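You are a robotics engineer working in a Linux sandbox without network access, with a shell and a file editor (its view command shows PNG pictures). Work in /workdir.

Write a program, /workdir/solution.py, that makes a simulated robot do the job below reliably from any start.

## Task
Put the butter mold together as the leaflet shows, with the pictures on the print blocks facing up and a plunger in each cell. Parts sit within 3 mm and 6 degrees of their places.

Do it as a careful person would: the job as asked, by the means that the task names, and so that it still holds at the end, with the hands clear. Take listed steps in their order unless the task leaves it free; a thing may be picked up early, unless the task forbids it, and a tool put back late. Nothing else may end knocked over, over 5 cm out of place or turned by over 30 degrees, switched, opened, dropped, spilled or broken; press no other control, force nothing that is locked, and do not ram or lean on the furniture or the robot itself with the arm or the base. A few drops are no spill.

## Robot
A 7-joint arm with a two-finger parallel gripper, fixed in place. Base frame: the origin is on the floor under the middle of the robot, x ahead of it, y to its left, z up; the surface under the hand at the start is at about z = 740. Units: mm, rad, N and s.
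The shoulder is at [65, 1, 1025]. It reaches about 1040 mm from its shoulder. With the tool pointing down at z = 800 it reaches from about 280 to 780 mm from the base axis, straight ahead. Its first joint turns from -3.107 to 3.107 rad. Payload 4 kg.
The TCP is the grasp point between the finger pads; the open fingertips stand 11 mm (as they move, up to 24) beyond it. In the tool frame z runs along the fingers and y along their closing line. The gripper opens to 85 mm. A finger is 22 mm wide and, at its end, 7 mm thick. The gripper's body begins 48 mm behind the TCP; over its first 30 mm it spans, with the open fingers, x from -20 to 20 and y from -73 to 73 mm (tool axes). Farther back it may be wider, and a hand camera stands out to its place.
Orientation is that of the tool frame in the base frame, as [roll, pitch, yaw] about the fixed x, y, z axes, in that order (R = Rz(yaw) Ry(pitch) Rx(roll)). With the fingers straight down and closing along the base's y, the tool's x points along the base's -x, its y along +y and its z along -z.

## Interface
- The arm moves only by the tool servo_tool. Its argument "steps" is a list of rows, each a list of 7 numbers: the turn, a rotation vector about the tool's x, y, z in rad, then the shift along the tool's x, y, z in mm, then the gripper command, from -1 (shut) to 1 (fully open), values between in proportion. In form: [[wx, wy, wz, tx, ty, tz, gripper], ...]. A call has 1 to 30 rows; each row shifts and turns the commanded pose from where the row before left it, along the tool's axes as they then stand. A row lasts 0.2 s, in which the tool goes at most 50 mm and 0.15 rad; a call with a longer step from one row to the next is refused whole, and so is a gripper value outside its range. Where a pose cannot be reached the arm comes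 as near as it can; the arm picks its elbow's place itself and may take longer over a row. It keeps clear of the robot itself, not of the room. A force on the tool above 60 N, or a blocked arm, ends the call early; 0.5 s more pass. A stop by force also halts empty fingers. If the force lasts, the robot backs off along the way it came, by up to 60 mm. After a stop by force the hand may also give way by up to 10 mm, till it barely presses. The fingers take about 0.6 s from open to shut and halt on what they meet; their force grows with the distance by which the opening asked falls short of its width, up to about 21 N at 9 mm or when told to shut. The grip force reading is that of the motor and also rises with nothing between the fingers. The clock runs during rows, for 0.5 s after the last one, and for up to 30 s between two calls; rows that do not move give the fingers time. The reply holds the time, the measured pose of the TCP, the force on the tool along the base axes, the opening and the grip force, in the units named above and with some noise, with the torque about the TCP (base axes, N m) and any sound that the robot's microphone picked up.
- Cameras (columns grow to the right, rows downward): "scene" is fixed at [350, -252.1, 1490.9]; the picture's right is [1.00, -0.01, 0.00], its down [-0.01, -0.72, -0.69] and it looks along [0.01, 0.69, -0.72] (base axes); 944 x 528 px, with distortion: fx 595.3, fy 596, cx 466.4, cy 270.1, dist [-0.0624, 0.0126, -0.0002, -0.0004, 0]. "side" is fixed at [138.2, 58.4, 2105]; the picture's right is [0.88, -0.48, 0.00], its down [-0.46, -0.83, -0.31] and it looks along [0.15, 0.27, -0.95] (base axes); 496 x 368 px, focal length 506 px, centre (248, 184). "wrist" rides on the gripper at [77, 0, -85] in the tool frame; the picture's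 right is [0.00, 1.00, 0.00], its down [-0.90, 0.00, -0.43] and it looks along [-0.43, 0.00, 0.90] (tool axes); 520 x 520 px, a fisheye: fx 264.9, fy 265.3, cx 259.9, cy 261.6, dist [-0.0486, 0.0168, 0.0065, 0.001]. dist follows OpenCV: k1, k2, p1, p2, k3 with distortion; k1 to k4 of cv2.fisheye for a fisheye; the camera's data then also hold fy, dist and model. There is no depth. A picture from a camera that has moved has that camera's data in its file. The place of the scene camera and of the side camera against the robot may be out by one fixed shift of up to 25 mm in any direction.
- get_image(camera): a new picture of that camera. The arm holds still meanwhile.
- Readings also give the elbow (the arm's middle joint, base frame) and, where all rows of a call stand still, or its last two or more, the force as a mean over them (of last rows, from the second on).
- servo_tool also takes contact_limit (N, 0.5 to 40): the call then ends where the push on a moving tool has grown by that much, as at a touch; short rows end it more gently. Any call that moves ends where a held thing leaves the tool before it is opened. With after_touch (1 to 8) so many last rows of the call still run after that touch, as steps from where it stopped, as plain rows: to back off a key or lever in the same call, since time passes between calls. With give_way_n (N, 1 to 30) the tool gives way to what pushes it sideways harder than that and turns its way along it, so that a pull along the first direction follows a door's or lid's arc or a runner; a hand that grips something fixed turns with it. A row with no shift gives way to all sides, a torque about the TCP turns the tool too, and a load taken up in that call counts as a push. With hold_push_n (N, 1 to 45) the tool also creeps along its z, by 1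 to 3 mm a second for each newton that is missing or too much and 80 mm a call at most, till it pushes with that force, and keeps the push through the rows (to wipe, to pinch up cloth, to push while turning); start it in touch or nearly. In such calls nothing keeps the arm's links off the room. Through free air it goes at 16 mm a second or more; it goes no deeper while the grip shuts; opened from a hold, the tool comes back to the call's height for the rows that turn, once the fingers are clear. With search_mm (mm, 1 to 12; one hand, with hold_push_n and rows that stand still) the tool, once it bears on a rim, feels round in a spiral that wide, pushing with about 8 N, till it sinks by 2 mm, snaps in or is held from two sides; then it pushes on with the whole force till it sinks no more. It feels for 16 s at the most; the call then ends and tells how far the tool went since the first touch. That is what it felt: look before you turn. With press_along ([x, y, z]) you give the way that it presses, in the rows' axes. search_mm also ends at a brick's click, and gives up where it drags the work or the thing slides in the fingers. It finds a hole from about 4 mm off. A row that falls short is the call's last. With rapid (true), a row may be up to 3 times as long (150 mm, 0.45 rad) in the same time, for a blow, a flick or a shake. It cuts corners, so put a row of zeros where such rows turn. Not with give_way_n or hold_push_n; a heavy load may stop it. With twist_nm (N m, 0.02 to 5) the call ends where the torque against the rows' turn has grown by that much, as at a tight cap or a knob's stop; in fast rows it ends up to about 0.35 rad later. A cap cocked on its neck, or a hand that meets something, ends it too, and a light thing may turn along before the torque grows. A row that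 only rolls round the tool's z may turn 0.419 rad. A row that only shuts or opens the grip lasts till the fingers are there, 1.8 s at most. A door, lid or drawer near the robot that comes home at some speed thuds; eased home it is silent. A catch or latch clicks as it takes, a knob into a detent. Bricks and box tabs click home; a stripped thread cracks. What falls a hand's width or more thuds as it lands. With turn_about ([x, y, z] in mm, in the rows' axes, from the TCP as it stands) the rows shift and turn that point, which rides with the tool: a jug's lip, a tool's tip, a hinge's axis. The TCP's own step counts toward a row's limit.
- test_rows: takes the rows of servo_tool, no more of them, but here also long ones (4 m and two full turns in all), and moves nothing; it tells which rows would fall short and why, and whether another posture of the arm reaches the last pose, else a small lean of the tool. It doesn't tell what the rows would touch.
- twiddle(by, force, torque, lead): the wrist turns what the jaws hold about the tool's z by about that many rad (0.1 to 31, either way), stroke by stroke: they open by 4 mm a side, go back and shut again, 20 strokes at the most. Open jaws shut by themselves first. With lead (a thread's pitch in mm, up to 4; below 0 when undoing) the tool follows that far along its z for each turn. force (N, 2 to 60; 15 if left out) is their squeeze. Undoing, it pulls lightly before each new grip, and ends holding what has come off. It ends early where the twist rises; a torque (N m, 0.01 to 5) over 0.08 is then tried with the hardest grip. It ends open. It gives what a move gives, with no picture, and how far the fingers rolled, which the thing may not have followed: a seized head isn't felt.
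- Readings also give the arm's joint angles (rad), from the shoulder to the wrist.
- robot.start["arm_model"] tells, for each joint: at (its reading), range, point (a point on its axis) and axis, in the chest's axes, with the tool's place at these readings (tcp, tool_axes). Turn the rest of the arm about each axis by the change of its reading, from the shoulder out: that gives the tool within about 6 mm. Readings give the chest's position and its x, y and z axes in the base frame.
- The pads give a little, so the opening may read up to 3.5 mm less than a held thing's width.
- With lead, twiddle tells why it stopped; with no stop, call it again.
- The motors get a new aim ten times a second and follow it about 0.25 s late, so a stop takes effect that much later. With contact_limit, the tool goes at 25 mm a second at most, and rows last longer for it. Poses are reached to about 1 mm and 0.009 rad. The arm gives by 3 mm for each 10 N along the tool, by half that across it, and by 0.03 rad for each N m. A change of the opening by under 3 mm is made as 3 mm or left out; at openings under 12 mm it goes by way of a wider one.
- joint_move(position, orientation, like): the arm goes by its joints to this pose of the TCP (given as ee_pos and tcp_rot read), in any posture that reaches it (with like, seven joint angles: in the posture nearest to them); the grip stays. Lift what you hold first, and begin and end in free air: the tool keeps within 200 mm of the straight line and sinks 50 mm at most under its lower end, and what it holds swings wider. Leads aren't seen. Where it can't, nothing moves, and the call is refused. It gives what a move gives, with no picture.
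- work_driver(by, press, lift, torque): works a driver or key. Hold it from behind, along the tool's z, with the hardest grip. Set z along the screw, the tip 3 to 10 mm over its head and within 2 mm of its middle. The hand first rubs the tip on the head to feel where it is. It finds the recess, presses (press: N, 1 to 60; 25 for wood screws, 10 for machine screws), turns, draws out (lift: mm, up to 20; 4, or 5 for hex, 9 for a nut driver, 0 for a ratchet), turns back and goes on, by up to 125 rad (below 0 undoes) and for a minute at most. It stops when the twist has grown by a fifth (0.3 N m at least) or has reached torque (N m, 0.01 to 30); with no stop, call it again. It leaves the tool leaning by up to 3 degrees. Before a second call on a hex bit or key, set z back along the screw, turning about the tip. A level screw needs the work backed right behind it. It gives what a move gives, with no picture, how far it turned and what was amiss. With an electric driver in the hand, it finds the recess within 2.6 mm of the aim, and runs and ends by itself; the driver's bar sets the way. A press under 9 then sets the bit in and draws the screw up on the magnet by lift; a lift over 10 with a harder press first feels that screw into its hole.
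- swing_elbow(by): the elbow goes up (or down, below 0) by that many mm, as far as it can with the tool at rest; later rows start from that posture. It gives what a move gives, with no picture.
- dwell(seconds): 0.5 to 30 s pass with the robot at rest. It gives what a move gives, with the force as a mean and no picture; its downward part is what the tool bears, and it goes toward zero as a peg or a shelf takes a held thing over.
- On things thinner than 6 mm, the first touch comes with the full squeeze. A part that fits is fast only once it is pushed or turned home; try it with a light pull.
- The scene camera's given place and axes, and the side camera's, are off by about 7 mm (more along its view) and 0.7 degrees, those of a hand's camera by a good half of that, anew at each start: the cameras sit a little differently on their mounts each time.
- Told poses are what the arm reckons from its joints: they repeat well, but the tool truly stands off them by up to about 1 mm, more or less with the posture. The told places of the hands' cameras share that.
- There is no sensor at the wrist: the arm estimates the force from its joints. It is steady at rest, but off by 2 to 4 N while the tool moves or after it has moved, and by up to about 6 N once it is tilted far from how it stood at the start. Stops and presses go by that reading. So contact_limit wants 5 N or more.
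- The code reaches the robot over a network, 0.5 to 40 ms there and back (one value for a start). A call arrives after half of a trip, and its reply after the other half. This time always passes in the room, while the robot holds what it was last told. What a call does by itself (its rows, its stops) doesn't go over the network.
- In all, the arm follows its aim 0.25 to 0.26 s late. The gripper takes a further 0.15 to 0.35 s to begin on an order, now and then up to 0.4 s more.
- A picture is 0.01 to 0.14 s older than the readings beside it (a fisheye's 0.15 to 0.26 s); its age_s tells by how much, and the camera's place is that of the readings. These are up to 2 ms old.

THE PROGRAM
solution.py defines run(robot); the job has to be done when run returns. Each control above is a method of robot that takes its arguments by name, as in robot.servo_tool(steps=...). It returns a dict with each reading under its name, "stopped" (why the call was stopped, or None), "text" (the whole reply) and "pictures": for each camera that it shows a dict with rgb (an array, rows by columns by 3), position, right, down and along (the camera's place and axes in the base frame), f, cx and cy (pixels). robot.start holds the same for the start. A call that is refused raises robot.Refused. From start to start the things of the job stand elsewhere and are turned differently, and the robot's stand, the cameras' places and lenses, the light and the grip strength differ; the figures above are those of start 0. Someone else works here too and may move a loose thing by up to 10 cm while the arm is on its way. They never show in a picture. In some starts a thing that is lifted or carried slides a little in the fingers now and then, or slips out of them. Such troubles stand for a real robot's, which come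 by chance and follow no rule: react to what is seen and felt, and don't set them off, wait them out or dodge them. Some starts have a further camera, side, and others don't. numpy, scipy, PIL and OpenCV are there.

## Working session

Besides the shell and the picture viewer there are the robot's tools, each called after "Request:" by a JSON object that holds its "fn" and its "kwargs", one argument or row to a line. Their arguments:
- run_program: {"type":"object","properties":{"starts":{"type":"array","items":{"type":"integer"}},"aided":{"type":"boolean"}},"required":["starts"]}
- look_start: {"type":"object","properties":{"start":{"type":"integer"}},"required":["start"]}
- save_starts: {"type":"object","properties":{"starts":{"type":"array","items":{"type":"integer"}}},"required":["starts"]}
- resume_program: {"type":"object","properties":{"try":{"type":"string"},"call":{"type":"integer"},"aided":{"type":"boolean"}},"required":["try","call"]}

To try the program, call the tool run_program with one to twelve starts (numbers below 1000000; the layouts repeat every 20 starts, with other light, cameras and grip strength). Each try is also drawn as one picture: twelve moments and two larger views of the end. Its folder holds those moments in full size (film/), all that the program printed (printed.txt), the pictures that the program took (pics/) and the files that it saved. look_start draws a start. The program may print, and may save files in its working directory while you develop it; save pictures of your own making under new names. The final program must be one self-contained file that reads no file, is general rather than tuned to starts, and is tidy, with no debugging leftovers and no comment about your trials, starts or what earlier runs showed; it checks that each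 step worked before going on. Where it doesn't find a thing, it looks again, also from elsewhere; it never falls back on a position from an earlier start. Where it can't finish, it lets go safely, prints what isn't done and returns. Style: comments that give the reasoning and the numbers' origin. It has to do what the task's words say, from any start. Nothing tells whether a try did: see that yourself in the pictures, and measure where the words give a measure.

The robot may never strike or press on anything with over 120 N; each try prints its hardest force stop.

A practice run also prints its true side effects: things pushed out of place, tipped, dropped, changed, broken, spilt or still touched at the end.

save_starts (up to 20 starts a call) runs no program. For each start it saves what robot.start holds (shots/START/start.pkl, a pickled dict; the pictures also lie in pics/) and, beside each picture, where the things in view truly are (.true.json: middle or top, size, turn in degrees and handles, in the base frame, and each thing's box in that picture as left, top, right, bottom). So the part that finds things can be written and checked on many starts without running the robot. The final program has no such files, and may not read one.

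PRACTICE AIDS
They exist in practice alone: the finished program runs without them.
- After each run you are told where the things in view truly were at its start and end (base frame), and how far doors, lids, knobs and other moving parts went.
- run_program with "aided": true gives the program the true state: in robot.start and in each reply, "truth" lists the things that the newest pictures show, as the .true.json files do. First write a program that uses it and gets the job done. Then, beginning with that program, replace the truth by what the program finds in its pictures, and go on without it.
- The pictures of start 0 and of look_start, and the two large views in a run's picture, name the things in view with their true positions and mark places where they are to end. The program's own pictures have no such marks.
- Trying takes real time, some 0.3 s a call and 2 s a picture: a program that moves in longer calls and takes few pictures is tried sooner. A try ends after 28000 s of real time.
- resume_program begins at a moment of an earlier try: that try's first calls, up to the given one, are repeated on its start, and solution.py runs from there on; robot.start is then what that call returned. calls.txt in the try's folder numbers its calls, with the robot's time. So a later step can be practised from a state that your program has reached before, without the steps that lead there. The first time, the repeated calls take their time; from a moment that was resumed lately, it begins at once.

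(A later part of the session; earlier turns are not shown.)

```bash
cd /workdir; cat src/40_bench.py
```

```text
# ---------------------------------------------------------------- what stands on the table

class Bench:
    """What is known of the things on the table, and how they are found in views."""

    def __init__(self, table):
        self.table, self.colour = table, None
        self.base = self.leaflet = self.not_bare = None
        self.trays, self.holders, self.parts, self.failures = [], [], [], []

    def screens(self, but=()):
        """The things that can hide others from the camera."""
        return [thing for thing in [self.leaflet, self.base] + self.parts if thing and thing not in but]

    def obstacles(self, but=()):
        things = [Thing(TABLE, frame((0, 0, self.table))), self.base] + self.trays + self.holders + self.parts
        if self.leaflet:
            things.append(Thing(SHEET_ROOM, self.leaflet.T))
        return [thing for thing in things if thing and thing not in but]

    def loose(self, kind):
        return [part for part in self.parts if part.kind is kind and part.seat is None]

    def seated(self, kind):
        return {part.seat: part for part in self.parts if part.kind is kind and part.seat is not None}

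    def free_seats(self, kind):
        return [index for index in range(len(kind.seats)) if index not in self.seated(kind)]

    def lay_out(self, views, centre, height, half, step, stuff):
        return Map(views, np.array([centre[0], centre[1], self.table + height]), half, step, stuff, self.colour)

    def learn_colour(self, views, centre):
        """The table's colour is the middle one of the greys in the work area."""
        line = np.linspace(-200, 200, 21)
        points = np.array([(centre[0] + x, centre[1] + y, self.table) for x in line for y in line])
        colours = np.concatenate([view.sample(view.project(points)[None])[0][view.shows(points)] for view in views])
        spread = np.ptp(np.log(colours + 4), axis=1)
        self.colour = np.median(colours[spread <= max(0.25, np.quantile(spread, 0.4))], axis=0)

    def spot_base(self, views, centre):
        """The base's rough pose, or None. It takes both its colour and its slots' edges to score 0.5 out of 1."""
        found = self.lay_out(views, centre, 24, 450, 3, "marble").matches(BASE, 24, np.arange(0, np.pi, 0.05), 1)
        return found[0][1] if found and found[0][0] > 0.5 else None

    def find_leaflet(self, views, centre, bearing):
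        yaws = bearing - np.pi / 2 + np.arange(-1, 1, 0.035)
        fits = [fit(SHEET, T @ frame((0, 0, 3), turn((-SHEET_LEAN, 0, 0))), views, [self.base],
                    (8, 5, 1, 0.01, 0.003, 0.03), spreads=(6, 4, 3, 2, 1.5, 1))
                for _, T in self.lay_out(views, centre, 0, 500, 3, "paper").matches(SHEET_FOOT, 1, yaws, 3)]
        T, agreed = max(fits, key=lambda f: f[1], default=(None, 0))
        if agreed > 0.6:
            self.leaflet = Thing(SHEET, T)
        return agreed > 0.6

    def find_trays(self, views, centre):
        """Each tray is the rectangle round the largest patch of its colour."""
        self.trays = []
        for stuff in ("green tray", "red tray"):
            laid = self.lay_out(views, centre, 8, 750, 4, stuff)
            mask = cv2.morphologyEx((laid.like > 0.4).astype(np.uint8), cv2.MORPH_OPEN, np.ones((2, 2)))
            count, labels, sizes, _ = cv2.connectedComponentsWithStats(cv2.dilate(mask, np.ones((9, 9))))
            if count > 1:
                patch = (labels == 1 + sizes[1:, cv2.CC_STAT_AREA].argmax()) & (mask > 0)
                middle, size, degrees = cv2.minAreaRect(laid.points[patch][:, :2].astype(np.float32))
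                if min(size) > 100:
                    self.trays.append(Thing(tray_shape(*size), flat(*middle, self.table, np.radians(degrees))))
        return len(self.trays) == 2

    def find_bare_table(self, views, centre):
        """Keeps the points that aren't sure to be bare table: those of another colour, or beyond trays and leaflet."""
        laid = self.lay_out(views, centre, 0, 600, 5, "table")
        corners = np.vstack([apply(thing.T, thing.shape.points) for thing in self.trays + [self.leaflet]])
        cells = ((corners - laid.points[0, 0])[:, :2] / laid.step).astype(np.int32)
        within = cv2.fillConvexPoly(np.zeros(laid.like.shape, np.uint8), cv2.convexHull(cells), 1)
        self.not_bare = cKDTree(laid.points[(laid.like < 0.7) | (within == 0)][:, :2])

    def floors_under(self, footprints):
        """For each row of points, the height of the tray or bare table under them all with 15 mm to spare, or 0."""
        floors = self.table * (self.not_bare.query(footprints)[0].min(1) > 15)
        for tray in self.trays:
            local = (footprints - tray.T[:2, 3]) @ tray.T[:2, :2]
            floors[(np.abs(local) < tray.shape.half - 23).all((1, 2))] = self.table + TRAY_FLOOR
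        return floors

    def failures_near(self, tool):
        """How often a grip with the hand in about this pose has failed."""
        steps = [parts_of(inverse(T) @ tool) for T in self.failures]
        return sum(np.linalg.norm(step[:3]) < 20 and np.linalg.norm(step[3:]) < 0.35 for step in steps)

    def note_holders(self):
        self.holders = [Thing(BOARD_HOLDER if part.kind is BOARDS else DIVIDER_HOLDER, part.T)
                        for part in self.loose(BOARDS) + self.loose(DIVIDERS) if part.T[2, 3] > self.table + 2]

    def missing(self, kind):
        return len(kind.seats) - sum(part.kind is kind for part in self.parts)

    def find_parts(self, views, centre, half):
        """Adds the missing parts that these views show."""
        # A plunger's foot passes for a block, but no block for a plunger: so plungers go first.
        for kind in (BOARDS, PLUNGERS, BLOCKS, DIVIDERS, CLAMPS):
            if not self.missing(kind):
                continue
            laid = self.lay_out(views, centre, kind.level + TRAY_FLOOR - 1, half, 2, kind.stuff)
            yaws = np.arange(0, min(kind.period, np.pi), min(0.11, 5 / kind.shape.half.max()))
            for score, T in laid.matches(kind.shape, kind.level, yaws, 14):
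                if self.missing(kind) and score > 0.3:
                    self.try_part(kind, T, views)

    def try_part(self, kind, T, views):
        """Keeps a match as a part if it is not in another thing's place and all its edges are there."""
        shape, others = kind.shape, self.screens()
        if self.gap_of(shape, shifted(T, 9 * UP)) < -3:
            return
        fits = []
        for flip in np.arange(0, kind.period, np.pi):
            rough = snap(shape, stepped(T, (0, 0, 0, 0, 0, flip)), views, others, level_ranges(shape, 3))
            fits.append(fit(shape, rough, views, others, (3, 3, 3, 0.03, 0.03, 0.05)))
        T, _ = max(fits, key=lambda f: f[1])
        print("   try", kind.name, T[:3, 3], round(evidence(shape, T, views, others), 2)) if VERBOSE else 0  #DBG
        if (evidence(shape, T, views, others) > 0.6 and self.has_room(shape, T)
                and -2.5 < T[2, 3] - self.table < TRAY_FLOOR + 3.5):
            self.add(kind, T, views)

    def settle(self, shape, T, views, others):
        """The pose exactly level on the tray or table, if the views bear that out as well as T; or else T."""
        on_tray = any((np.abs(apply(inverse(tray.T), T[:3, 3])[:2]) < tray.shape.half).all() for tray in self.trays)
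        floor = self.table + TRAY_FLOOR * on_tray
        if abs(T[2, 3] - floor) < 6 and tilt_of(T) < 0.1:
            # Far parts are seen from one side only, so their height is unsure along the sight line.
            sight = T[:3, 3] - np.mean([view.eye for view in views], axis=0)
            level = flat(*(T[:3, 3] + sight * (floor - T[2, 3]) / sight[2]), yaw_of(T))
            level, agreed = fit(shape, level, views, others, (3, 3, 1e-9, 1e-9, 1e-9, 0.05))
            if agreed > agreement(shape, T, views, others) - 0.04:
                return level
        return T

    def seat_of(self, kind, T):
        """The seat that a part at T sits in, or None.

        The walls round a seat hold a part that is down in it to about a millimetre, and one that rests on
        them stands 5 mm higher. So the height decides, and the limits sideways only allow for the measuring.
        """
        middle, limits = kind.shape.bounds[0].mean(0), (4, 4 + BLOCK_PLAY * (kind is BLOCKS), 4)
        for (index, seat), turned in itertools.product(enumerate(kind.seats), kind.turns):
            miss = inverse(self.base.T @ seat @ turned) @ T
            sunk = (apply(miss, kind.shape.skin) - kind.shape.skin)[:, 2]
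            aside = apply(turned, apply(miss, middle) - middle)
            if np.abs(sunk).max() < 2.8 and (np.abs(aside) < limits).all() and np.linalg.norm(parts_of(miss)[3:]) < 0.1:
                return index
        return None

    def doubt_seats(self):
        for part in self.parts:
            part.checked = False

    def unchecked(self):
        """The first kind of which a part was put in since the mold was last looked over, or None."""
        return next((kind for kind in STEPS if not all(part.checked for part in self.seated(kind).values())), None)

    def check_seats(self, views):
        """Drops the parts that are not seen in their seats after all, and returns them.

        An empty seat shares up to half of its edges with the part, so more than that have to show. Too
        little is seen of a block between two dividers to tell, but it can't leave its cell.
        """
        lost = []
        for part in [part for part in self.parts if part.seat is not None]:
            others = self.screens(but=[part])
            across = BLOCK_PLAY if part.kind is BLOCKS and self.free_seats(BOARDS) else 1.5
            ranges = (1.5, across, 0, 0, 0, 0.05 * (part.kind is PLUNGERS))
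            T = snap(part.shape, part.T, views, others, ranges, frame(R=(inverse(part.T) @ self.base.T)[:3, :3]))
            T, _ = fit(part.shape, T, views, others, (1, 1, 1, 0.02, 0.02, 0.03))
            hits, total = support(part.shape, T, views, others)
            print("   check", part.kind.name, part.seat, parts_of(inverse(part.T) @ T) * MR, hits, total, self.seat_of(part.kind, T))  #DBG
            part.checked = True
            if total > 150 and (hits < 0.52 * total or self.seat_of(part.kind, T) is None):
                lost.append(part)
        self.parts = [part for part in self.parts if part not in lost]
        return lost

    def forget_moved(self, views, centre):
        """Drops the loose parts round a place that are no longer seen where they were."""
        for part in [part for part in self.parts if part.seat is None]:
            if np.linalg.norm((part.T[:3, 3] - centre)[:2]) < 200 + part.shape.half.max():
                others = self.screens(but=[part])
                T, _ = fit(part.shape, part.T, views, others, (2, 2, 1, 0.02, 0.02, 0.03))
                hits, total = support(part.shape, T, views, others)
                if hits > 0.7 * total + 30:
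                    part.T = self.settle(part.shape, T, views, others)
                elif hits < 0.62 * total - 50:
                    print("   forget", part.kind.name, part.T[:3, 3], hits, total)  #DBG
                    self.parts.remove(part)

    def hull(self, views, centre):
        laid = self.lay_out(views, centre, 0, 450, 5, "table")
        labels, _ = ndimage.label(laid.like > 0.7)
        top = np.vstack([laid.points[labels == 1 + np.bincount(labels.ravel(), minlength=2)[1:].argmax()]]
                        + [apply(tray.T, tray.shape.points) for tray in self.trays])
        # The tallest thing to be found is a plunger that stands on the dividers, 160 mm.
        return Hull(views, np.r_[centre[:2] - 220, self.table + 1], (440, 440, 165),
                    self.parts + self.holders + [self.leaflet], [self.obstacles()[0], self.base] + self.trays,
                    ConvexHull(top[:, :2]), self.colour)

    def find_fallen(self, views, centre):
        """Adds the missing parts that these views show, however they lie."""
        while any(self.missing(kind) for kind in STEPS):
            hull, others = self.hull(views, centre), self.screens()
            found = []
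            for kind in filter(self.missing, STEPS):
                for T in self.guesses(kind, hull):
                    T, _ = fit(kind.shape, T, views, others, (4, 4, 4, 0.15, 0.15, 0.15),
                               spreads=(5, 4, 3, 2.5, 2, 1.5, 1))
                    print("      cand", kind.name, T[:3, 3], T[2, :3], support(kind.shape, T, views, others), round(evidence(kind.shape, T, views, others), 2), round(self.gap_of(kind.shape, T), 1)) if VERBOSE else 0  #DBG
                    if self.has_room(kind.shape, T):
                        # The mold's other long edges can pass for a board's, so a board needs more proof.
                        found.append((evidence(kind.shape, T, views, others) - 0.1 * (kind is BOARDS), kind, T))
            sure, kind, T = max(found, key=lambda f: f[0], default=(0, None, None))
            if sure < 0.6:
                return
            self.add(kind, T, views)
            print("   fallen", kind.name, self.parts[-1].T[:3, 3], self.parts[-1].T[2, :3], round(sure, 2), self.parts[-1].level, self.parts[-1].seat)  #DBG

    def guesses(self, kind, hull):
        """Rough poses for a missing part: where it fits the hull, and over its free seats, which the hull misses."""
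        for lump in hull.lumps:
            for T in hull.matches(kind.shape, lump, 2 if kind is BOARDS else 6):
                # The hull is too coarse to show a board's grooves and notches.
                yield from [T] + [BOARD.flipped(T, axis) for axis in range(3) if kind is BOARDS]
        for index, height in itertools.product(self.free_seats(kind), range(0, kind.entry + 4, 8)):
            yield shifted(self.seat_pose(kind, index), height * UP)

    def gap_of(self, shape, T):
        return min(Thing(shape, T).gap(other) for other in self.obstacles())

    def has_room(self, shape, T):
        """Whether a part can be at T, given that the things round it are known to a few millimetres only."""
        return self.gap_of(shape, T) > -9 and all(Thing(shape, T).share_in(part) < 0.35 for part in self.parts)

    def add(self, kind, T, views):
        """Takes note of a part that was seen at T."""
        shape, others = kind.shape, self.screens()
        if kind is BLOCKS:
            # The picture darkens a third of its side's middle, the grain next to none of the other's.
            shares = [ink(shape, pose, views, others) for pose in (T, shape.flipped(T, 0))]
            print("   ink", shares) if VERBOSE else 0  #DBG
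            top, bottom = (0.12 if share is None else share for share in shares)
            T = T if top >= bottom else shape.flipped(T, 0)
        part = Part(kind, T)
        part.T = self.settle(shape, part.T, views, others)
        part.seat = self.seat_of(kind, part.T)
        part.checked = part.seat is not None
        self.parts.append(part)

    def lift_needed(self, part):
        """How far the part has to rise to be clear of all else, or None if something lies on it."""
        others = self.obstacles(but=[part])
        for height in range(10, 120, 10):
            gap = min(Thing(part.shape, shifted(part.T, height * UP)).gap(other) for other in others)
            if gap < -4:
                return None
            if gap > 5 and height >= 20:
                return height
        return None

    def move_mold(self, T):
        """Takes the base to be at T, and the parts in it along with it."""
        for part in self.parts:
            if part.seat is not None:
                part.T = T @ inverse(self.base.T) @ part.T
        self.base.T = T

    def align(self, views, load=()):
        """Measures base and boards in these views, so that the arm's small errors there drop out.

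        Returns whether the mold is where it was.
        """
        counts = np.zeros(2)
        for thing, doubt in [(self.base, 0.7)] + [(board, 0.4) for board in self.seated(BOARDS).values()]:
            others = self.screens(but=[thing]) + list(load)
            T, agreed = fit(thing.shape, thing.T, views, others, (doubt, doubt, 0.01, 1e-4, 1e-4, doubt / 200))
            counts += support(thing.shape, T, views, others)
            print("   " + thing.shape.name, parts_of(inverse(thing.T) @ T) * MR, round(agreed, 2), counts)  #DBG
            if agreed > 0.5 and thing is self.base:
                self.move_mold(T)
            elif agreed > 0.5:
                thing.T = T
        return counts[0] >= 0.5 * counts[1]

    def find_mold(self, views):
        """Follows the mold if it has been moved."""
        was = self.base.T
        if not self.align(views):
            laid = self.lay_out(views, was[:3, 3], 24, 300, 3, "marble")
            for _, T in laid.matches(BASE, 24, yaw_of(was) + np.arange(-0.8, 0.8, 0.03), 4):
                self.move_mold(T)
                self.move_mold(snap(BASE, T, views, self.screens(but=[self.base]), level_ranges(BASE, 5)))
                if self.align(views):
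                    return
            self.move_mold(was)

    def seat_pose(self, kind, index):
        """Where the part belongs. Each has under a millimetre of play, so it goes by the parts that guide it."""
        seat, boards = kind.seats[index], self.seated(BOARDS)
        if kind in (BLOCKS, BOARDS) or len(boards) < 2:
            return self.base.T @ seat
        back = inverse(self.base.T)
        right, left = (apply(back @ boards[i].T, (s * seat[0, 3], 0, 0)) for i, s in enumerate((1, -1)))
        across = left - right
        return self.base.T @ flat(*((left + right) / 2)[:2], seat[2, 3], np.arctan2(-across[0], across[1]))
```

```bash
cd /workdir; cat src/50_plan.py | sed -n 1,235p
```

```text
# ---------------------------------------------------------------- planning

def first(answers):
    return next(filter(None, answers), None)


def clearance(tool, opening, obstacles, load=None):
    """How near the hand, and the load (a thing posed in the tool's frame), come to the obstacles."""
    bodies = [Thing(hand_shape(int(round(opening))), tool)] + ([Thing(load.shape, tool @ load.T)] if load else [])
    return min(body.gap(obstacle) for body in bodies for obstacle in obstacles)


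# The fingers open this much wider than the part to take it and to let it go: a few times the error of
# the measuring, and narrow enough to pass between neighbouring parts.
PICK_ROOM, RELEASE_ROOM = 12, 7
# A part waits this far over its entry while the hand looks, and that much higher for the look before.
HOVER, LOOK_STEP = 10, 22


def strain(arm, tool):
    """How awkward the arm's posture is, or None where it can't take it."""
    if not arm.reaches(tool):
        return None
    q = arm.joints(tool)
    lean = np.arccos(min(-tool[2, 2], 1))
    lean = 0.5 * lean + 2 * max(lean - 0.8, 0) ** 2 + 0.1 * (tool[2, 0] < -0.1)
    return lean + max(0.7 - q[3], 0) + 2 * max(0.45 - q[5], 0) + max(abs(q[6]) - 2.4, 0) + max(abs(q[4]) - 0.8, 0)


def tightness(arm, grip, T, room, rise, obstacles):
    """The cost of how near the hand comes to things at the part's pose T, or None where that is not safe.

    The open hand comes or goes along its own axis, and the shut one straight up or down by rise.
    """
    hold = T @ grip.tool
    if clearance(hold, grip.width + room, obstacles) < 1.2:
        return None
    back = grip.drawn_back(T)
    if not (arm.reaches(back) and arm.reaches(shifted(hold, (rise + 15) * UP))):
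        return None
    poses = [(shifted(hold, u * (back - hold)[:3, 3]), grip.width + room) for u in (0, 0.25, 0.6, 1)]
    poses += [(shifted(hold, u * rise * UP), grip.width) for u in (0, 0.4, 1)]
    least = 25.0
    for pose, opening in poses:
        least = min(least, clearance(pose, opening, obstacles))
        if least < 1.2:
            return None
    return 0.15 * max(2.5 - least, 0)


class Goal:
    """A pose to put a part in: a seat, with its index and the part's turn in it, or else a free spot."""

    def __init__(self, T, seat=None, turned=None, cost=0.0):
        self.T, self.seat, self.turned, self.cost = T, seat, turned, cost


def transfers(arm, bench, part, approaches, goals):
    """Yields the ways to take the part to one of the goals as (cost, part, grip, goal), the best first.

    The hand holds the part in the same way at both ends. The goals have to share their tilt.
    """
    obstacles = bench.obstacles(but=[part])

    def firmest(approach):
        """The first of its grips that there is room for, with the cost of taking the part so."""
        ends = [(part.T, bench.table), (goals[0].T, apply(goals[0].T, part.shape.skin)[:, 2].min())]
        corners = np.array([corner for b in hand_boxes(approach.width) for corner in itertools.product(*b.T)])
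        for grip in approach.grips:
            if all(apply(T @ grip.tool, corners)[:, 2].min() > floor + 1.2 for T, floor in ends):
                cost = tightness(arm, grip, part.T, PICK_ROOM, 20, obstacles)
                if cost is not None and grip.fits:
                    return grip, cost + grip.cost + bench.failures_near(part.T @ grip.tool)
        return None, None

    # The cheap tests come first, and each further one can only raise a choice's cost.
    choices, order, picks = [], itertools.count(), {}
    for approach in approaches if goals else []:
        start = part.T @ approach.tool
        to_take = strain(arm, start) if max(start[2, 2], (goals[0].T @ approach.tool)[2, 2]) < -0.25 else None
        for goal in goals if to_take is not None else []:
            end = goal.T @ approach.tool
            to_put = strain(arm, end)
            if to_put is not None:
                cost = goal.cost + to_take + to_put + 0.03 * abs(arm.wrist(end) - arm.wrist(start))
                heapq.heappush(choices, (cost, next(order), "pick", approach, goal))
    while choices:
        cost, _, test, hold, goal = heapq.heappop(choices)
        if test == "pick":
            if hold not in picks:
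                picks[hold] = firmest(hold)
            (hold, more), test = picks[hold], "put"
        elif test == "put":
            rise = HOVER + (0 if goal.seat is None else part.kind.entry)
            more, test = tightness(arm, hold, goal.T, RELEASE_ROOM, rise, obstacles), None
        else:
            yield cost, part, hold, goal
            continue
        if more is not None:
            heapq.heappush(choices, (cost + more, next(order), test, hold, goal))


def free_spots(arm, bench, part, rest):
    """Goals where the part, turned by rest from upright, can be set down: for each yaw a few near, easy ones."""
    shape = part.shape
    middle = shape.bounds[0].mean(0)
    outline = apply(frame(R=rest), shape.skin - middle)
    others = [thing for thing in bench.obstacles(but=[part])[1:] if thing not in bench.trays]
    taken = cKDTree(np.vstack([apply(thing.T, thing.shape.skin)[:, :2] for thing in others]))
    line = np.arange(-500, 500, 20)
    spots = bench.base.T[:2, 3] + np.array(list(itertools.product(line, line)))
    costs = (np.abs(np.linalg.norm(spots - arm.shoulder[:2], axis=1) - 520) / 400
             + np.linalg.norm(spots - part.middle[:2], axis=1) / 1000
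             + np.maximum(90 - taken.query(spots)[0], 0) / 200)
    best = np.argsort(costs)[:1200]
    spots, costs = spots[best], costs[best]
    goals = []
    for yaw in ALL_ROUND:
        footprints = spots[:, None] + apply(flat(0, 0, 0, yaw), outline[::len(outline) // 30])[:, :2]
        floors, found = bench.floors_under(footprints), []
        # A board on its end is 24 times as high as thick and may topple, so it should have room to fall either way.
        fall = np.ptp(outline[:, 2]) * (turn((0, 0, yaw)) @ rest)[:2, 1] * (part.kind is BOARDS)
        risks = costs + 0.4 * sum(bench.floors_under(spots[:, None] + u * fall) == 0 for u in (-0.9, -0.5, 0.5, 0.9))
        usable = np.nonzero((floors > 0) & (taken.query(footprints)[0].min(1) > 20))[0]
        for i in usable[np.argsort(risks[usable])]:
            if len(found) < 4 and all(np.linalg.norm(spots[i] - spots[j]) > 70 for j in found):
                T = flat(*spots[i], floors[i] - outline[:, 2].min(), yaw) @ frame(-rest @ middle, rest)
                if min(Thing(shape, T).gap(other) for other in others) > 15:
                    found.append(i)
                    goals.append(Goal(T, cost=risks[i]))
    return goals


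def seat_goals(bench, part):
    """Goals for the part's free seats, but for those that a loose part lies in the way of."""
    kind = part.kind
    loose = [other for other in bench.parts if other.seat is None and other is not part]
    goals = []
    for index in bench.free_seats(kind):
        seat = bench.seat_pose(kind, index)
        way_in = [Thing(kind.shape, shifted(seat, h * UP)) for h in range(0, kind.entry + 20, 10)]
        if all(step.gap(other) > 0 for other in loose for step in way_in):
            goals += [Goal(seat @ turned, index, turned) for turned in kind.turns]
    return goals


def has_routes(arm, bench, part, grip, goal):
    """Whether the empty hand gets to the part, and the full one to the goal."""
    rise = HOVER + LOOK_STEP + (0 if goal.seat is None else part.kind.entry)
    lifted = shifted(part.T @ grip.tool, (bench.lift_needed(part) or 30) * UP)
    over, load = shifted(goal.T @ grip.tool, rise * UP), Thing(part.shape, inverse(grip.tool))
    return (plan_route(arm, arm.aim, grip.drawn_back(part.T), grip.width + PICK_ROOM, bench.obstacles())
            and plan_route(arm, lifted, over, grip.width, bench.obstacles(but=[part]), load))


def plan_seating(arm, bench, parts):
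    """The best (part, grip, goal) that puts one of the parts into a seat, or None."""
    ways = heapq.merge(*(transfers(arm, bench, part, part.kind.grips, seat_goals(bench, part)) for part in parts),
                       key=lambda way: way[0])
    return next((way[1:] for way in itertools.islice(ways, 8) if has_routes(arm, bench, *way[1:])), None)


def plan_relay(arm, bench, part, stages, leads_on):
    """The best (part, grip, goal) that sets the part down in a rest of one of these stages, or None.

    leads_on(stage) is asked with the part at the goal, and says whether that is of any use.
    """
    holds = part.kind.grips + part.kind.approaches
    for stage in stages:
        ways = heapq.merge(*(transfers(arm, bench, part, holds, free_spots(arm, bench, part, rest))
                             for rest in part.kind.rests[stage]), key=lambda way: way[0])
        tried = []
        for _, _, grip, goal in ways:
            # A goal near one that failed, and turned much like it, would most likely fail too.
            if not any(np.linalg.norm(parts_of(inverse(T) @ goal.T) / np.repeat([150, 0.5], 3)) < 1 for T in tried):
                tried.append(goal.T)
                if has_routes(arm, bench, part, grip, goal) and supposing(part, goal.T, lambda: leads_on(stage)):
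                    return part, grip, goal
            if len(tried) == 14:
                break
    return None


def supposing(part, T, question):
    """The answer to a question with the part at T."""
    was, part.T = part.T, Part(part.kind, T).T
    answer = question()
    part.T = was
    return answer


def plan_step(arm, bench, part, stages=None):
    """The first of the handlings that get the part into a seat, each in a rest nearer to upright; or None."""
    stages = len(part.kind.rests) if stages is None else stages
    return (plan_seating(arm, bench, [part])
            or plan_relay(arm, bench, part, range(stages), lambda stage: plan_step(arm, bench, part, stage)))


def plan_drag(arm, bench, part):
    """The shut hand's pose on a flat part, and a shift that brings the part nearer and into the open; or None."""
    obstacles = bench.obstacles(but=[part])
    points = apply(part.T, part.shape.skin)
    top = np.r_[apply(part.T, part.shape.boxes[0].mean(0))[:2], points[:, 2].max()]
    if np.ptp(points[:, 2]) > 25:
        return None
    bearing = arm.bearing(top)
    shifts = []
    for angle, far in itertools.product(ALL_ROUND, (40, 70, 100)):
        shift = far * np.array([np.cos(angle), np.sin(angle), 0])
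        way = [Thing(part.shape, shifted(part.T, u * shift + 2 * UP)) for u in np.linspace(0.2, 1, 5)]
        if np.cos(angle - bearing) < 0.2 and all(step.gap(obstacle) > 1 for step in way for obstacle in obstacles):
            room = min(way[-1].gap(thing, 80) for thing in bench.screens(but=[part]))
            shifts.append((max(np.linalg.norm((top + shift - arm.shoulder)[:2]), 650) - room + 0.1 * far, shift))
    corners = np.array([(x, y, fingertip(0)) for x in (-11, 11) for y in (-7, 7)])
    tools = []
    for lean, aside, heading in itertools.product((0, 0.25, 0.5, 0.75), (0, -0.5, 0.5), ALL_ROUND):
        tilt = turn(lean * np.array([np.sin(bearing + aside), -np.cos(bearing + aside), 0]))
        R = tilt @ hand_pose(top, heading)[:3, :3]
        lowest = min(corners @ R.T, key=lambda corner: corner[2]) if lean else R @ corners.mean(0)
        tools.append(frame(top - lowest, R))
    tools = sorted((tool for tool in tools if arm.reaches(tool)), key=lambda tool: strain(arm, tool))
    for (_, shift), tool in itertools.product(sorted(shifts, key=lambda s: s[0])[:6], tools):
        poses = [shifted(tool, u * shift + h * UP) for u, h in ((0, 0), (0, 25), (0.5, 0), (1, 0), (1, 25))]
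        if all(arm.reaches(T) and clearance(T, 0, obstacles) > 5 for T in poses):
            return tool, shift
    return None


def plan_route(arm, start, goal, opening, obstacles, load=None):
    """Waypoints from start to goal, or None.

    A held part may slide down by as much as it reaches between the fingers, and still has to pass
    over everything. Only at the end of the arm's reach will less room do.
```

```bash
cd /workdir; cat src/20_vision.py
```

```text
# ---------------------------------------------------------------- shapes

class Shape:
    """A part as boxes and one upright round peg (radius, foot, top), with points on its edges.

    Its origin is the middle of its underside. rounding is the radius of its edges, and border is
    half the side of a square printed on its top.
    """

    def __init__(self, name, boxes, peg=None, spacing=2.5, rounding=0.0, border=None):
        self.name, self.peg, self.rounding, self.border = name, peg, rounding, border
        self.boxes = np.array(boxes, float)
        self.solid = self.boxes
        if peg:
            r, foot, top = peg
            self.solid = np.concatenate([self.boxes, [box(-r, r, -r, r, foot, top)]])
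        self.height = self.solid[:, 1, 2].max()
        self.half = self.solid[:, 1, :2].max(0)
        found = [self.edge_points(b, axis, a, c, spacing)
                 for b in self.boxes for axis in range(3) for a in (0, 1) for c in (0, 1)]
        self.points, self.along, self.outward = (np.concatenate(x) for x in zip(*found))
        self.bounds = np.array([[self.solid[:, 0].min(0), self.solid[:, 1].max(0)]])
        self.skin = np.vstack([self.outline(np.array(eye))[0][::2] for eye in ((999, 0, 0), (0, 999, 0))]
                              if peg else [self.points[::2]])
        self.core = np.array([(b.mean(0) + corner) / 2 for b in self.solid for corner in itertools.product(*b.T)])

    def edge_points(self, b, axis, side1, side2, spacing):
        """Points on one edge of a box, where it is an outer edge of the whole part too."""
        u, v = (axis + 1) % 3, (axis + 2) % 3
        length = b[1, axis] - b[0, axis]
        count = max(1, int((length - 2) / spacing), min(int(length / 1.5), 6 * (spacing <= 2)))
        points = np.zeros((count, 3))
        points[:, axis] = b[0, axis] + 1 + (np.arange(count) + 0.5) * (length - 2) / count
        points[:, u], points[:, v] = b[side1, u], b[side2, v]
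        du, dv = np.eye(3)[u] * (2 * side1 - 1), np.eye(3)[v] * (2 * side2 - 1)
        for probe in (du + dv, du - dv, dv - du):
            points = points[box_distance(points + 0.1 * probe, self.boxes) > 0]
        return points, np.tile(np.eye(3)[axis], (len(points), 1)), np.tile(du + dv, (len(points), 1))

    def outline(self, eye):
        """Points, directions and outward sides of all edges, the peg's as seen from eye."""
        if not self.peg:
            return self.points, self.along, self.outward
        r, foot, top = self.peg
        towards = np.arctan2(eye[1], eye[0])
        aside = np.arccos(min(r / max(np.hypot(eye[0], eye[1]), 1e-6), 1))
        levels = np.arange(foot + 2, top - 2, 2.5)
        rim = towards + np.linspace(aside + 0.2, 2 * np.pi - aside - 0.2, 9)
        angles = np.concatenate([np.repeat([towards - aside, towards + aside], len(levels)), rim])
        radial = np.stack([np.cos(angles), np.sin(angles), 0 * angles], 1)
        on_rim = (np.arange(len(angles)) >= 2 * len(levels))[:, None]
        points = r * radial + np.outer(np.concatenate([levels, levels, np.full(len(rim), top)]), (0, 0, 1))
        along = np.where(on_rim, np.cross((0, 0, 1), radial), (0, 0, 1))
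        return (np.vstack([self.points, points]), np.vstack([self.along, along]),
                np.vstack([self.outward, radial + on_rim * (0, 0, 1)]))

    def rounded(self, points, along, outward, eye):
        """Where rounded edges show: at the outline where only one of their faces is seen, else midway."""
        corner = (outward ** 2).sum(1, keepdims=True) > 1.5
        side = np.cross(along, eye - points)
        side *= np.sign((side * outward).sum(1, keepdims=True)) / (np.linalg.norm(side, axis=1, keepdims=True) + 1e-9)
        normal = np.where((side * outward).sum(1, keepdims=True) > 1, side, outward / np.sqrt(2))
        return points + corner * self.rounding * (normal - outward)

    def print_lines(self):
        """Points and directions of the printed square, short of its round corners."""
        quarters = [turn((0, 0, k * np.pi / 2)) for k in range(4)]
        side = [(self.border, y, self.height) for y in np.linspace(3 - self.border, self.border - 3, 16)]
        return np.vstack([side @ R.T for R in quarters]), np.repeat([R[:, 1] for R in quarters], len(side), axis=0)

    def flipped(self, T, axis):
        """T with the shape turned over about one of its axes, so that it takes up the same room."""
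        middle = frame(self.bounds[0].mean(0))
        return stepped(T @ middle, np.pi * np.eye(6)[3 + axis]) @ inverse(middle)

    def cover(self):
        """Boxes that hide what lies behind them; the peg as a cross that stays inside its outline."""
        if not self.peg:
            return self.boxes
        r, foot, top = self.peg
        return np.concatenate([self.boxes, [box(-a * r, a * r, -b * r, b * r, foot, top - 0.5)
                                            for a, b in ((0.92, 0.38), (0.7, 0.7), (0.38, 0.92))]])


class Thing:
    """A shape at a pose."""

    def __init__(self, shape, T):
        self.shape, self.T = shape, T

    def gap(self, other, far=25.0):
        """The distance between the two things, up to far; below zero where they overlap."""
        least = far
        for a, b in ((self, other), (other, self)):
            relative = inverse(b.T) @ a.T
            low, high = a.shape.bounds[0]
            middle, half = apply(relative, (low + high) / 2), np.abs(relative[:3, :3]) @ (high - low) / 2
            if box_distance(middle[None], b.shape.bounds + [-half, half])[0] > far:
                return far
            points = apply(relative, a.shape.skin)
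            points = points[box_distance(points, b.shape.bounds) < far]
            if len(points):
                least = min(least, box_distance(points, b.shape.solid).min())
        return least

    def share_in(self, other):
        """How much of this thing lies inside the other. gap goes by edges, so it misses two things in one place."""
        return (box_distance(apply(inverse(other.T) @ self.T, self.shape.core), other.shape.solid) < 0).mean()


def fingertip(width):
    """How far the tips stand beyond the TCP: they swing on 57 mm links, from 11 mm open to 24 shut."""
    return 11 + 0.955 * (np.sqrt(57.15 ** 2 - (width / 2 - 4.9) ** 2) - 43.0)


def hand_boxes(width):
    """The hand at this opening in the tool frame, as measured in pictures. The last two boxes are its camera."""
    tip, w = fingertip(width), width / 2
    boxes = [box(-11, 11, s * w, s * (w + 7), tip - 40, tip) for s in (-1, 1)]
    boxes += [box(-9, 9, s * (w + 7), s * (w + 13), tip - 40, tip - 4) for s in (-1, 1)]
    boxes += [box(-20, 20, s * w, s * (w + 15), tip - 55, tip - 39) for s in (-1, 1)]
    boxes += [box(-14, 14, s * w, s * (w + 31), tip - 62, tip - 41) for s in (-1, 1)]
    boxes += [box(-20, 20, s * 0.7 * w, s * (w + 10), -100, tip - 55) for s in (-1, 1)]
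    knuckles = max(w + 31, 66)
    return np.array(boxes + [
        box(-20, 20, -20, 20, -100, -48),
        box(-14, 14, -knuckles, knuckles, -110, -55), box(-55, 42, -42, 42, -310, -78),
        box(42, 103, -17, 17, -125, -76), box(30, 78, -48, 48, -170, -130)], float)


@functools.lru_cache(None)
def hand_shape(width):
    return Shape("hand", hand_boxes(width))


# ---------------------------------------------------------------- pictures

class View:
    """One picture of the wrist camera, with the camera's pose and the hand's pose and opening."""

    def __init__(self, picture, camera, tool, width):
        self.rgb, self.camera, self.tool, self.width = picture["rgb"], camera, tool, width
        self.focal = np.array([picture["f"], picture["fy"]])
        self.centre = np.array([picture["cx"], picture["cy"]])
        self.dist = picture["dist"]
        self.smooth = cv2.GaussianBlur(self.rgb.astype(np.float32), (0, 0), 0.7)
        self.layers = [self.smooth]

    def shared_with(self, other):
        """A view with only the edges that both pictures have: those of the hand and of what it holds."""
        both = copy.copy(self)
        both.layers = self.layers + other.layers
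        return both

    @property
    def eye(self):
        return self.camera[:3, 3]

    def project(self, points):
        c = (points - self.eye) @ self.camera[:3, :3]
        r = np.hypot(c[..., 0], c[..., 1]) + 1e-9
        return self.centre + self.focal * c[..., :2] * (self.radius(np.arctan2(r, c[..., 2])) / r)[..., None]

    def radius(self, angle):
        """OpenCV's fisheye model."""
        a2, k = np.minimum(angle, 1.3) ** 2, self.dist
        return angle * (1 + a2 * (k[0] + a2 * (k[1] + a2 * (k[2] + a2 * k[3]))))

    def rays(self):
        """The sight lines of every second pixel."""
        rows, columns = self.rgb.shape[:2]
        pixels = (np.dstack(np.meshgrid(np.arange(0, columns, 2), np.arange(0, rows, 2))) - self.centre) / self.focal
        r, angles = np.linalg.norm(pixels, axis=2) + 1e-9, np.linspace(0, 1.6, 200)
        angle = np.interp(r, self.radius(angles), angles)
        return np.dstack([pixels * (np.sin(angle) / r)[..., None], np.cos(angle)]) @ self.camera[:3, :3].T

    def inside(self, pixels, margin=6):
        size = np.array(self.rgb.shape[1::-1])
        # The fisheye's image circle has a radius of some 280 px.
        return (((pixels > margin) & (pixels < size - 1 - margin)).all(-1)
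                & (np.linalg.norm(pixels - self.centre, axis=-1) < 278 - margin))

    def sample(self, pixels, image=None):
        pixels = pixels.astype(np.float32)
        image = self.smooth if image is None else image
        return cv2.remap(image, pixels[..., 0], pixels[..., 1], cv2.INTER_LINEAR, borderMode=cv2.BORDER_REPLICATE)

    def shows(self, points, others=(), slack=1.0):
        """Which points are in the picture and hidden neither by the hand nor by the other things."""
        ok = self.inside(self.project(points))
        hand = (self.tool, hand_boxes(self.width)[:-2])
        for T, boxes in [(thing.T, thing.shape.cover()) for thing in others] + [hand]:
            back = inverse(T)
            ok[ok] = ~blocked(apply(back, points[ok]), apply(back, self.eye), boxes + [[-slack], [slack]])
        return ok


class Edges:
    """The edges of a shape that one view shows, and the picture's contrast across each."""

    STEP = 0.5

    def __init__(self, shape, T, view, others, reach):
        eye = apply(inverse(T), view.eye)
        points, along, outward = shape.outline(eye)
        printed = np.zeros(len(points), bool)
        far = np.linalg.norm(eye)
        if shape.border and eye[2] - shape.height > 0.5 * far and far < 0.8 * view.focal[0]:
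            # From close by, the printed square is crisper than the rounded edges next to it, and takes their place.
            lower = points[:, 2] < shape.height - 0.5
            lines, ways = shape.print_lines()
            points, along = np.vstack([points[lower], lines]), np.vstack([along[lower], ways])
            outward = np.vstack([outward[lower], np.tile((0, 0, 1), (len(lines), 1))])
            printed = np.arange(len(points)) >= lower.sum()
        seen = ~blocked(points + 0.05 * outward, eye, shape.cover())
        seen[seen] = view.shows(apply(T, points[seen]), others)
        points, along, printed = shape.rounded(points, along, outward, eye)[seen], along[seen], printed[seen]
        pixels = view.project(apply(T, points))
        tangent = view.project(apply(T, points + along)) - pixels
        scale = np.linalg.norm(tangent, axis=1)
        keep = scale > 0.2
        self.view, self.points, self.pixels = view, points[keep], pixels[keep]
        tangent = tangent[keep] / scale[keep, None]
        self.normal = tangent[:, ::-1] * (-1, 1)
        self.offsets = np.arange(-reach, reach + 0.01, self.STEP)
        self.contrast = np.zeros((len(self.points), len(self.offsets)), np.float32)
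        self.crowded = np.zeros(len(self.points), bool)
        if not len(self.points):
            return
        across = np.arange(-reach - self.STEP, reach + self.STEP + 0.01, self.STEP)
        lines = self.pixels[:, None] + across[None, :, None] * self.normal[:, None]
        self.contrast += 1
        for layer in view.layers:
            colours = sum(view.sample(lines + side * tangent[:, None], layer) for side in (-1.2, 0, 1.2)) / 3
            steps = np.linalg.norm(colours[:, 2:] - colours[:, :-2], axis=2) / np.sqrt(3)
            # A printed line is a dip in brightness, not a step.
            dips = 8 * np.maximum(cv2.blur(np.diff(colours.mean(2), 2, axis=1), (3, 1)), 0)
            self.contrast *= np.where(printed[keep, None], dips, steps) ** (1 / len(view.layers))
        # Two edges under 3.5 px apart blur into each other, so neither shows its true place.
        i, j = cKDTree(self.pixels).query_pairs(4.5, output_type="ndarray").T
        offside = np.linalg.norm(np.cross(self.points[j] - self.points[i], along[keep][i]), axis=1)
        close = ((np.abs(((self.pixels[j] - self.pixels[i]) * self.normal[i]).sum(1)) < 3.5) & (offside > 1.5)
                 & (np.abs((tangent[i] * tangent[j]).sum(1)) > 0.9))
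        self.crowded[i[close]] = self.crowded[j[close]] = True

    def moves(self, T, camera_step=None):
        """How far each edge moves across itself in the picture if the part stands at T."""
        points = apply(T, self.points)
        if camera_step is not None:
            camera = self.view.camera
            points = apply(camera @ inverse(stepped(camera, camera_step)), points)
        return ((self.view.project(points) - self.pixels) * self.normal).sum(1)

    def slopes(self, T, pivot=np.eye(4)):
        return np.stack([self.moves(stepped(T @ pivot, step) @ inverse(pivot)) for step in np.eye(6) * 1e-3], 1) / 1e-3

    def peaks(self, spread):
        """The offset of the likeliest picture edge for each model edge, and its contrast."""
        c = self.contrast
        summit = (c[:, 1:-1] >= c[:, :-2]) & (c[:, 1:-1] > c[:, 2:])
        score = summit * np.sqrt(c[:, 1:-1]) * np.exp(-0.5 * (self.offsets[1:-1] / spread) ** 2)
        best, rows = score.argmax(1) + 1, np.arange(len(c))
        left, middle, right = c[rows, best - 1], c[rows, best], c[rows, best + 1]
        fine = 0.5 * (left - right) / np.minimum(left - 2 * middle + right, -1e-6)
        return self.offsets[best] + self.STEP * np.clip(fine, -1, 1), middle * (score.max(1, initial=0) > 0)

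    def weights(self, spread):
        offset, contrast = self.peaks(spread)
        weight = contrast ** 2 / (contrast ** 2 + 16) / (1 + (offset / (0.4 * spread)) ** 2) ** 2
        return offset, weight * np.where(self.crowded, 0.1, 1)


def snap(shape, T, views, others, ranges, pivot=np.eye(4)):
    """The pose whose edges meet the most contrast, within the ranges along and about the axes of pivot."""
    ranges = np.asarray(ranges, float)
    travels = ranges * np.repeat([1, max(*shape.half, shape.height / 2)], 3)
    reach = min(45, int(1.5 * travels.max() * max(v.focal[0] / np.linalg.norm(v.eye - T[:3, 3]) for v in views)) + 6)
    # The candidates lie 0.7 mm apart, or as much wider as keeps their number under 30000.
    for spacing in 0.7 * 1.15 ** np.arange(30):
        counts = 2 * np.ceil(travels / spacing).astype(int) + 1
        if counts.prod() < 30000:
            break
    steps = np.array(list(itertools.product(*(np.linspace(-r, r, n) for r, n in zip(ranges, counts)))))
    # Of two poses that look alike, the nearer one wins.
    scores = -2 * ((steps / (ranges + 1e-9)) ** 2).sum(1)
    for view in views:
        edges = Edges(shape, T, view, others, reach)
        some = np.arange(0, len(edges.points), len(edges.points) // 200 + 1)
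        if len(some):
            contrast = np.sqrt(cv2.GaussianBlur(edges.contrast[some], (7, 1), 1.5))
            index = (steps @ edges.slopes(T, pivot)[some].T + reach) / Edges.STEP
            index = np.clip(np.rint(index).astype(int), 0, contrast.shape[1] - 1)
            scores += (contrast - contrast.mean(1, keepdims=True))[np.arange(len(some)), index].sum(1)
    return stepped(T @ pivot, steps[scores.argmax()]) @ inverse(pivot)


def level_ranges(shape, shift):
    """Ranges for snap within which a standing thing's ends move by shift."""
    return shift, shift, 0, 0, 0, shift / shape.half.max()


def fit(shape, T, views, others, doubt, prior=None, pivot=np.eye(4), spreads=(2.5, 1.5, 1.0, 0.8)):
    """Lays the shape's edges onto those in the views.

    doubt says how far the pose may be from the prior, along and about the axes of pivot, a frame
    that rides with the shape. Returns the pose and the agreement there.
    """
    prior = T if prior is None else prior
    stiffness = np.diag(1 / np.asarray(doubt, float) ** 2)
    for spread in spreads:
        away = inverse(prior @ pivot) @ T @ pivot
        H, g = stiffness.copy(), -stiffness @ parts_of(away)
        for view in views:
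            edges = Edges(shape, T, view, others, int(2.5 * spread) + 1)
            if len(edges.points):
                offset, weight = edges.weights(spread)
                J = edges.slopes(T, pivot)
                # Neighbouring points err alike, so each counts as good to a whole pixel only.
                H += J.T @ (J * weight[:, None])
                g += J.T @ (offset * weight)
        T = stepped(T @ pivot, np.linalg.solve(H, g)) @ inverse(pivot)
    return T, agreement(shape, T, views, others)


def support(shape, T, views, others):
    """How many points on the shape's visible edges lie on an edge in the pictures, and how many there are."""
    hits = total = 0
    for view in views:
        edges = Edges(shape, T, view, others, 3)
        if len(edges.points):
            offset, contrast = edges.peaks(1.5)
            clear = ~edges.crowded
            hits += ((np.abs(offset) < 1.0) & (contrast > 2.5))[clear].sum()
            total += clear.sum()
    return hits, total


def agreement(shape, T, views, others):
    hits, total = support(shape, T, views, others)
    return hits / max(total, 25)


def evidence(shape, T, views, others):
    """Like agreement, but it takes a good many points to reach a high value."""
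    hits, total = support(shape, T, views, others)
    return hits / (total + 40)


def ink(shape, T, views, others):
    """The share of dark dots in the middle of the shape's top, from the squarest view of it; None if it is hidden."""
    line = np.linspace(-13, 13, 18)
    points = apply(T, [(x, y, shape.height + 0.2) for x in line for y in line])
    best, share = 0.25, None
    for view in views:
        seen, sight = view.shows(points, others), view.eye - points.mean(0)
        quality = seen.mean() * sight @ T[:3, 2] / np.linalg.norm(sight)
        if quality > best:
            greys = view.sample(view.project(points[seen])[None])[0].mean(1)
            best, share = quality, (greys < 0.8 * np.quantile(greys, 0.8)).mean()
    return share


def advantage(shape, T, rival, view, others):
    """How many more edge points the view bears out for T than for rival.

    Only points count that the two poses put over 2 px apart: gloss and shade shift an edge by up to a pixel.
    """
    total = 0
    for sign, a, b in ((1, T, rival), (-1, rival, T)):
        edges = Edges(shape, a, view, others, 30)
        if len(edges.points):
            moves = edges.moves(b)
            here, there = ((edges.contrast * (np.abs(edges.offsets - at[:, None]) < 0.6)).max(1)
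                           for at in (0 * moves, moves))
            total += sign * ((here - there) / (here + there + 3))[np.abs(moves) > 2].sum()
    return total / 2
```

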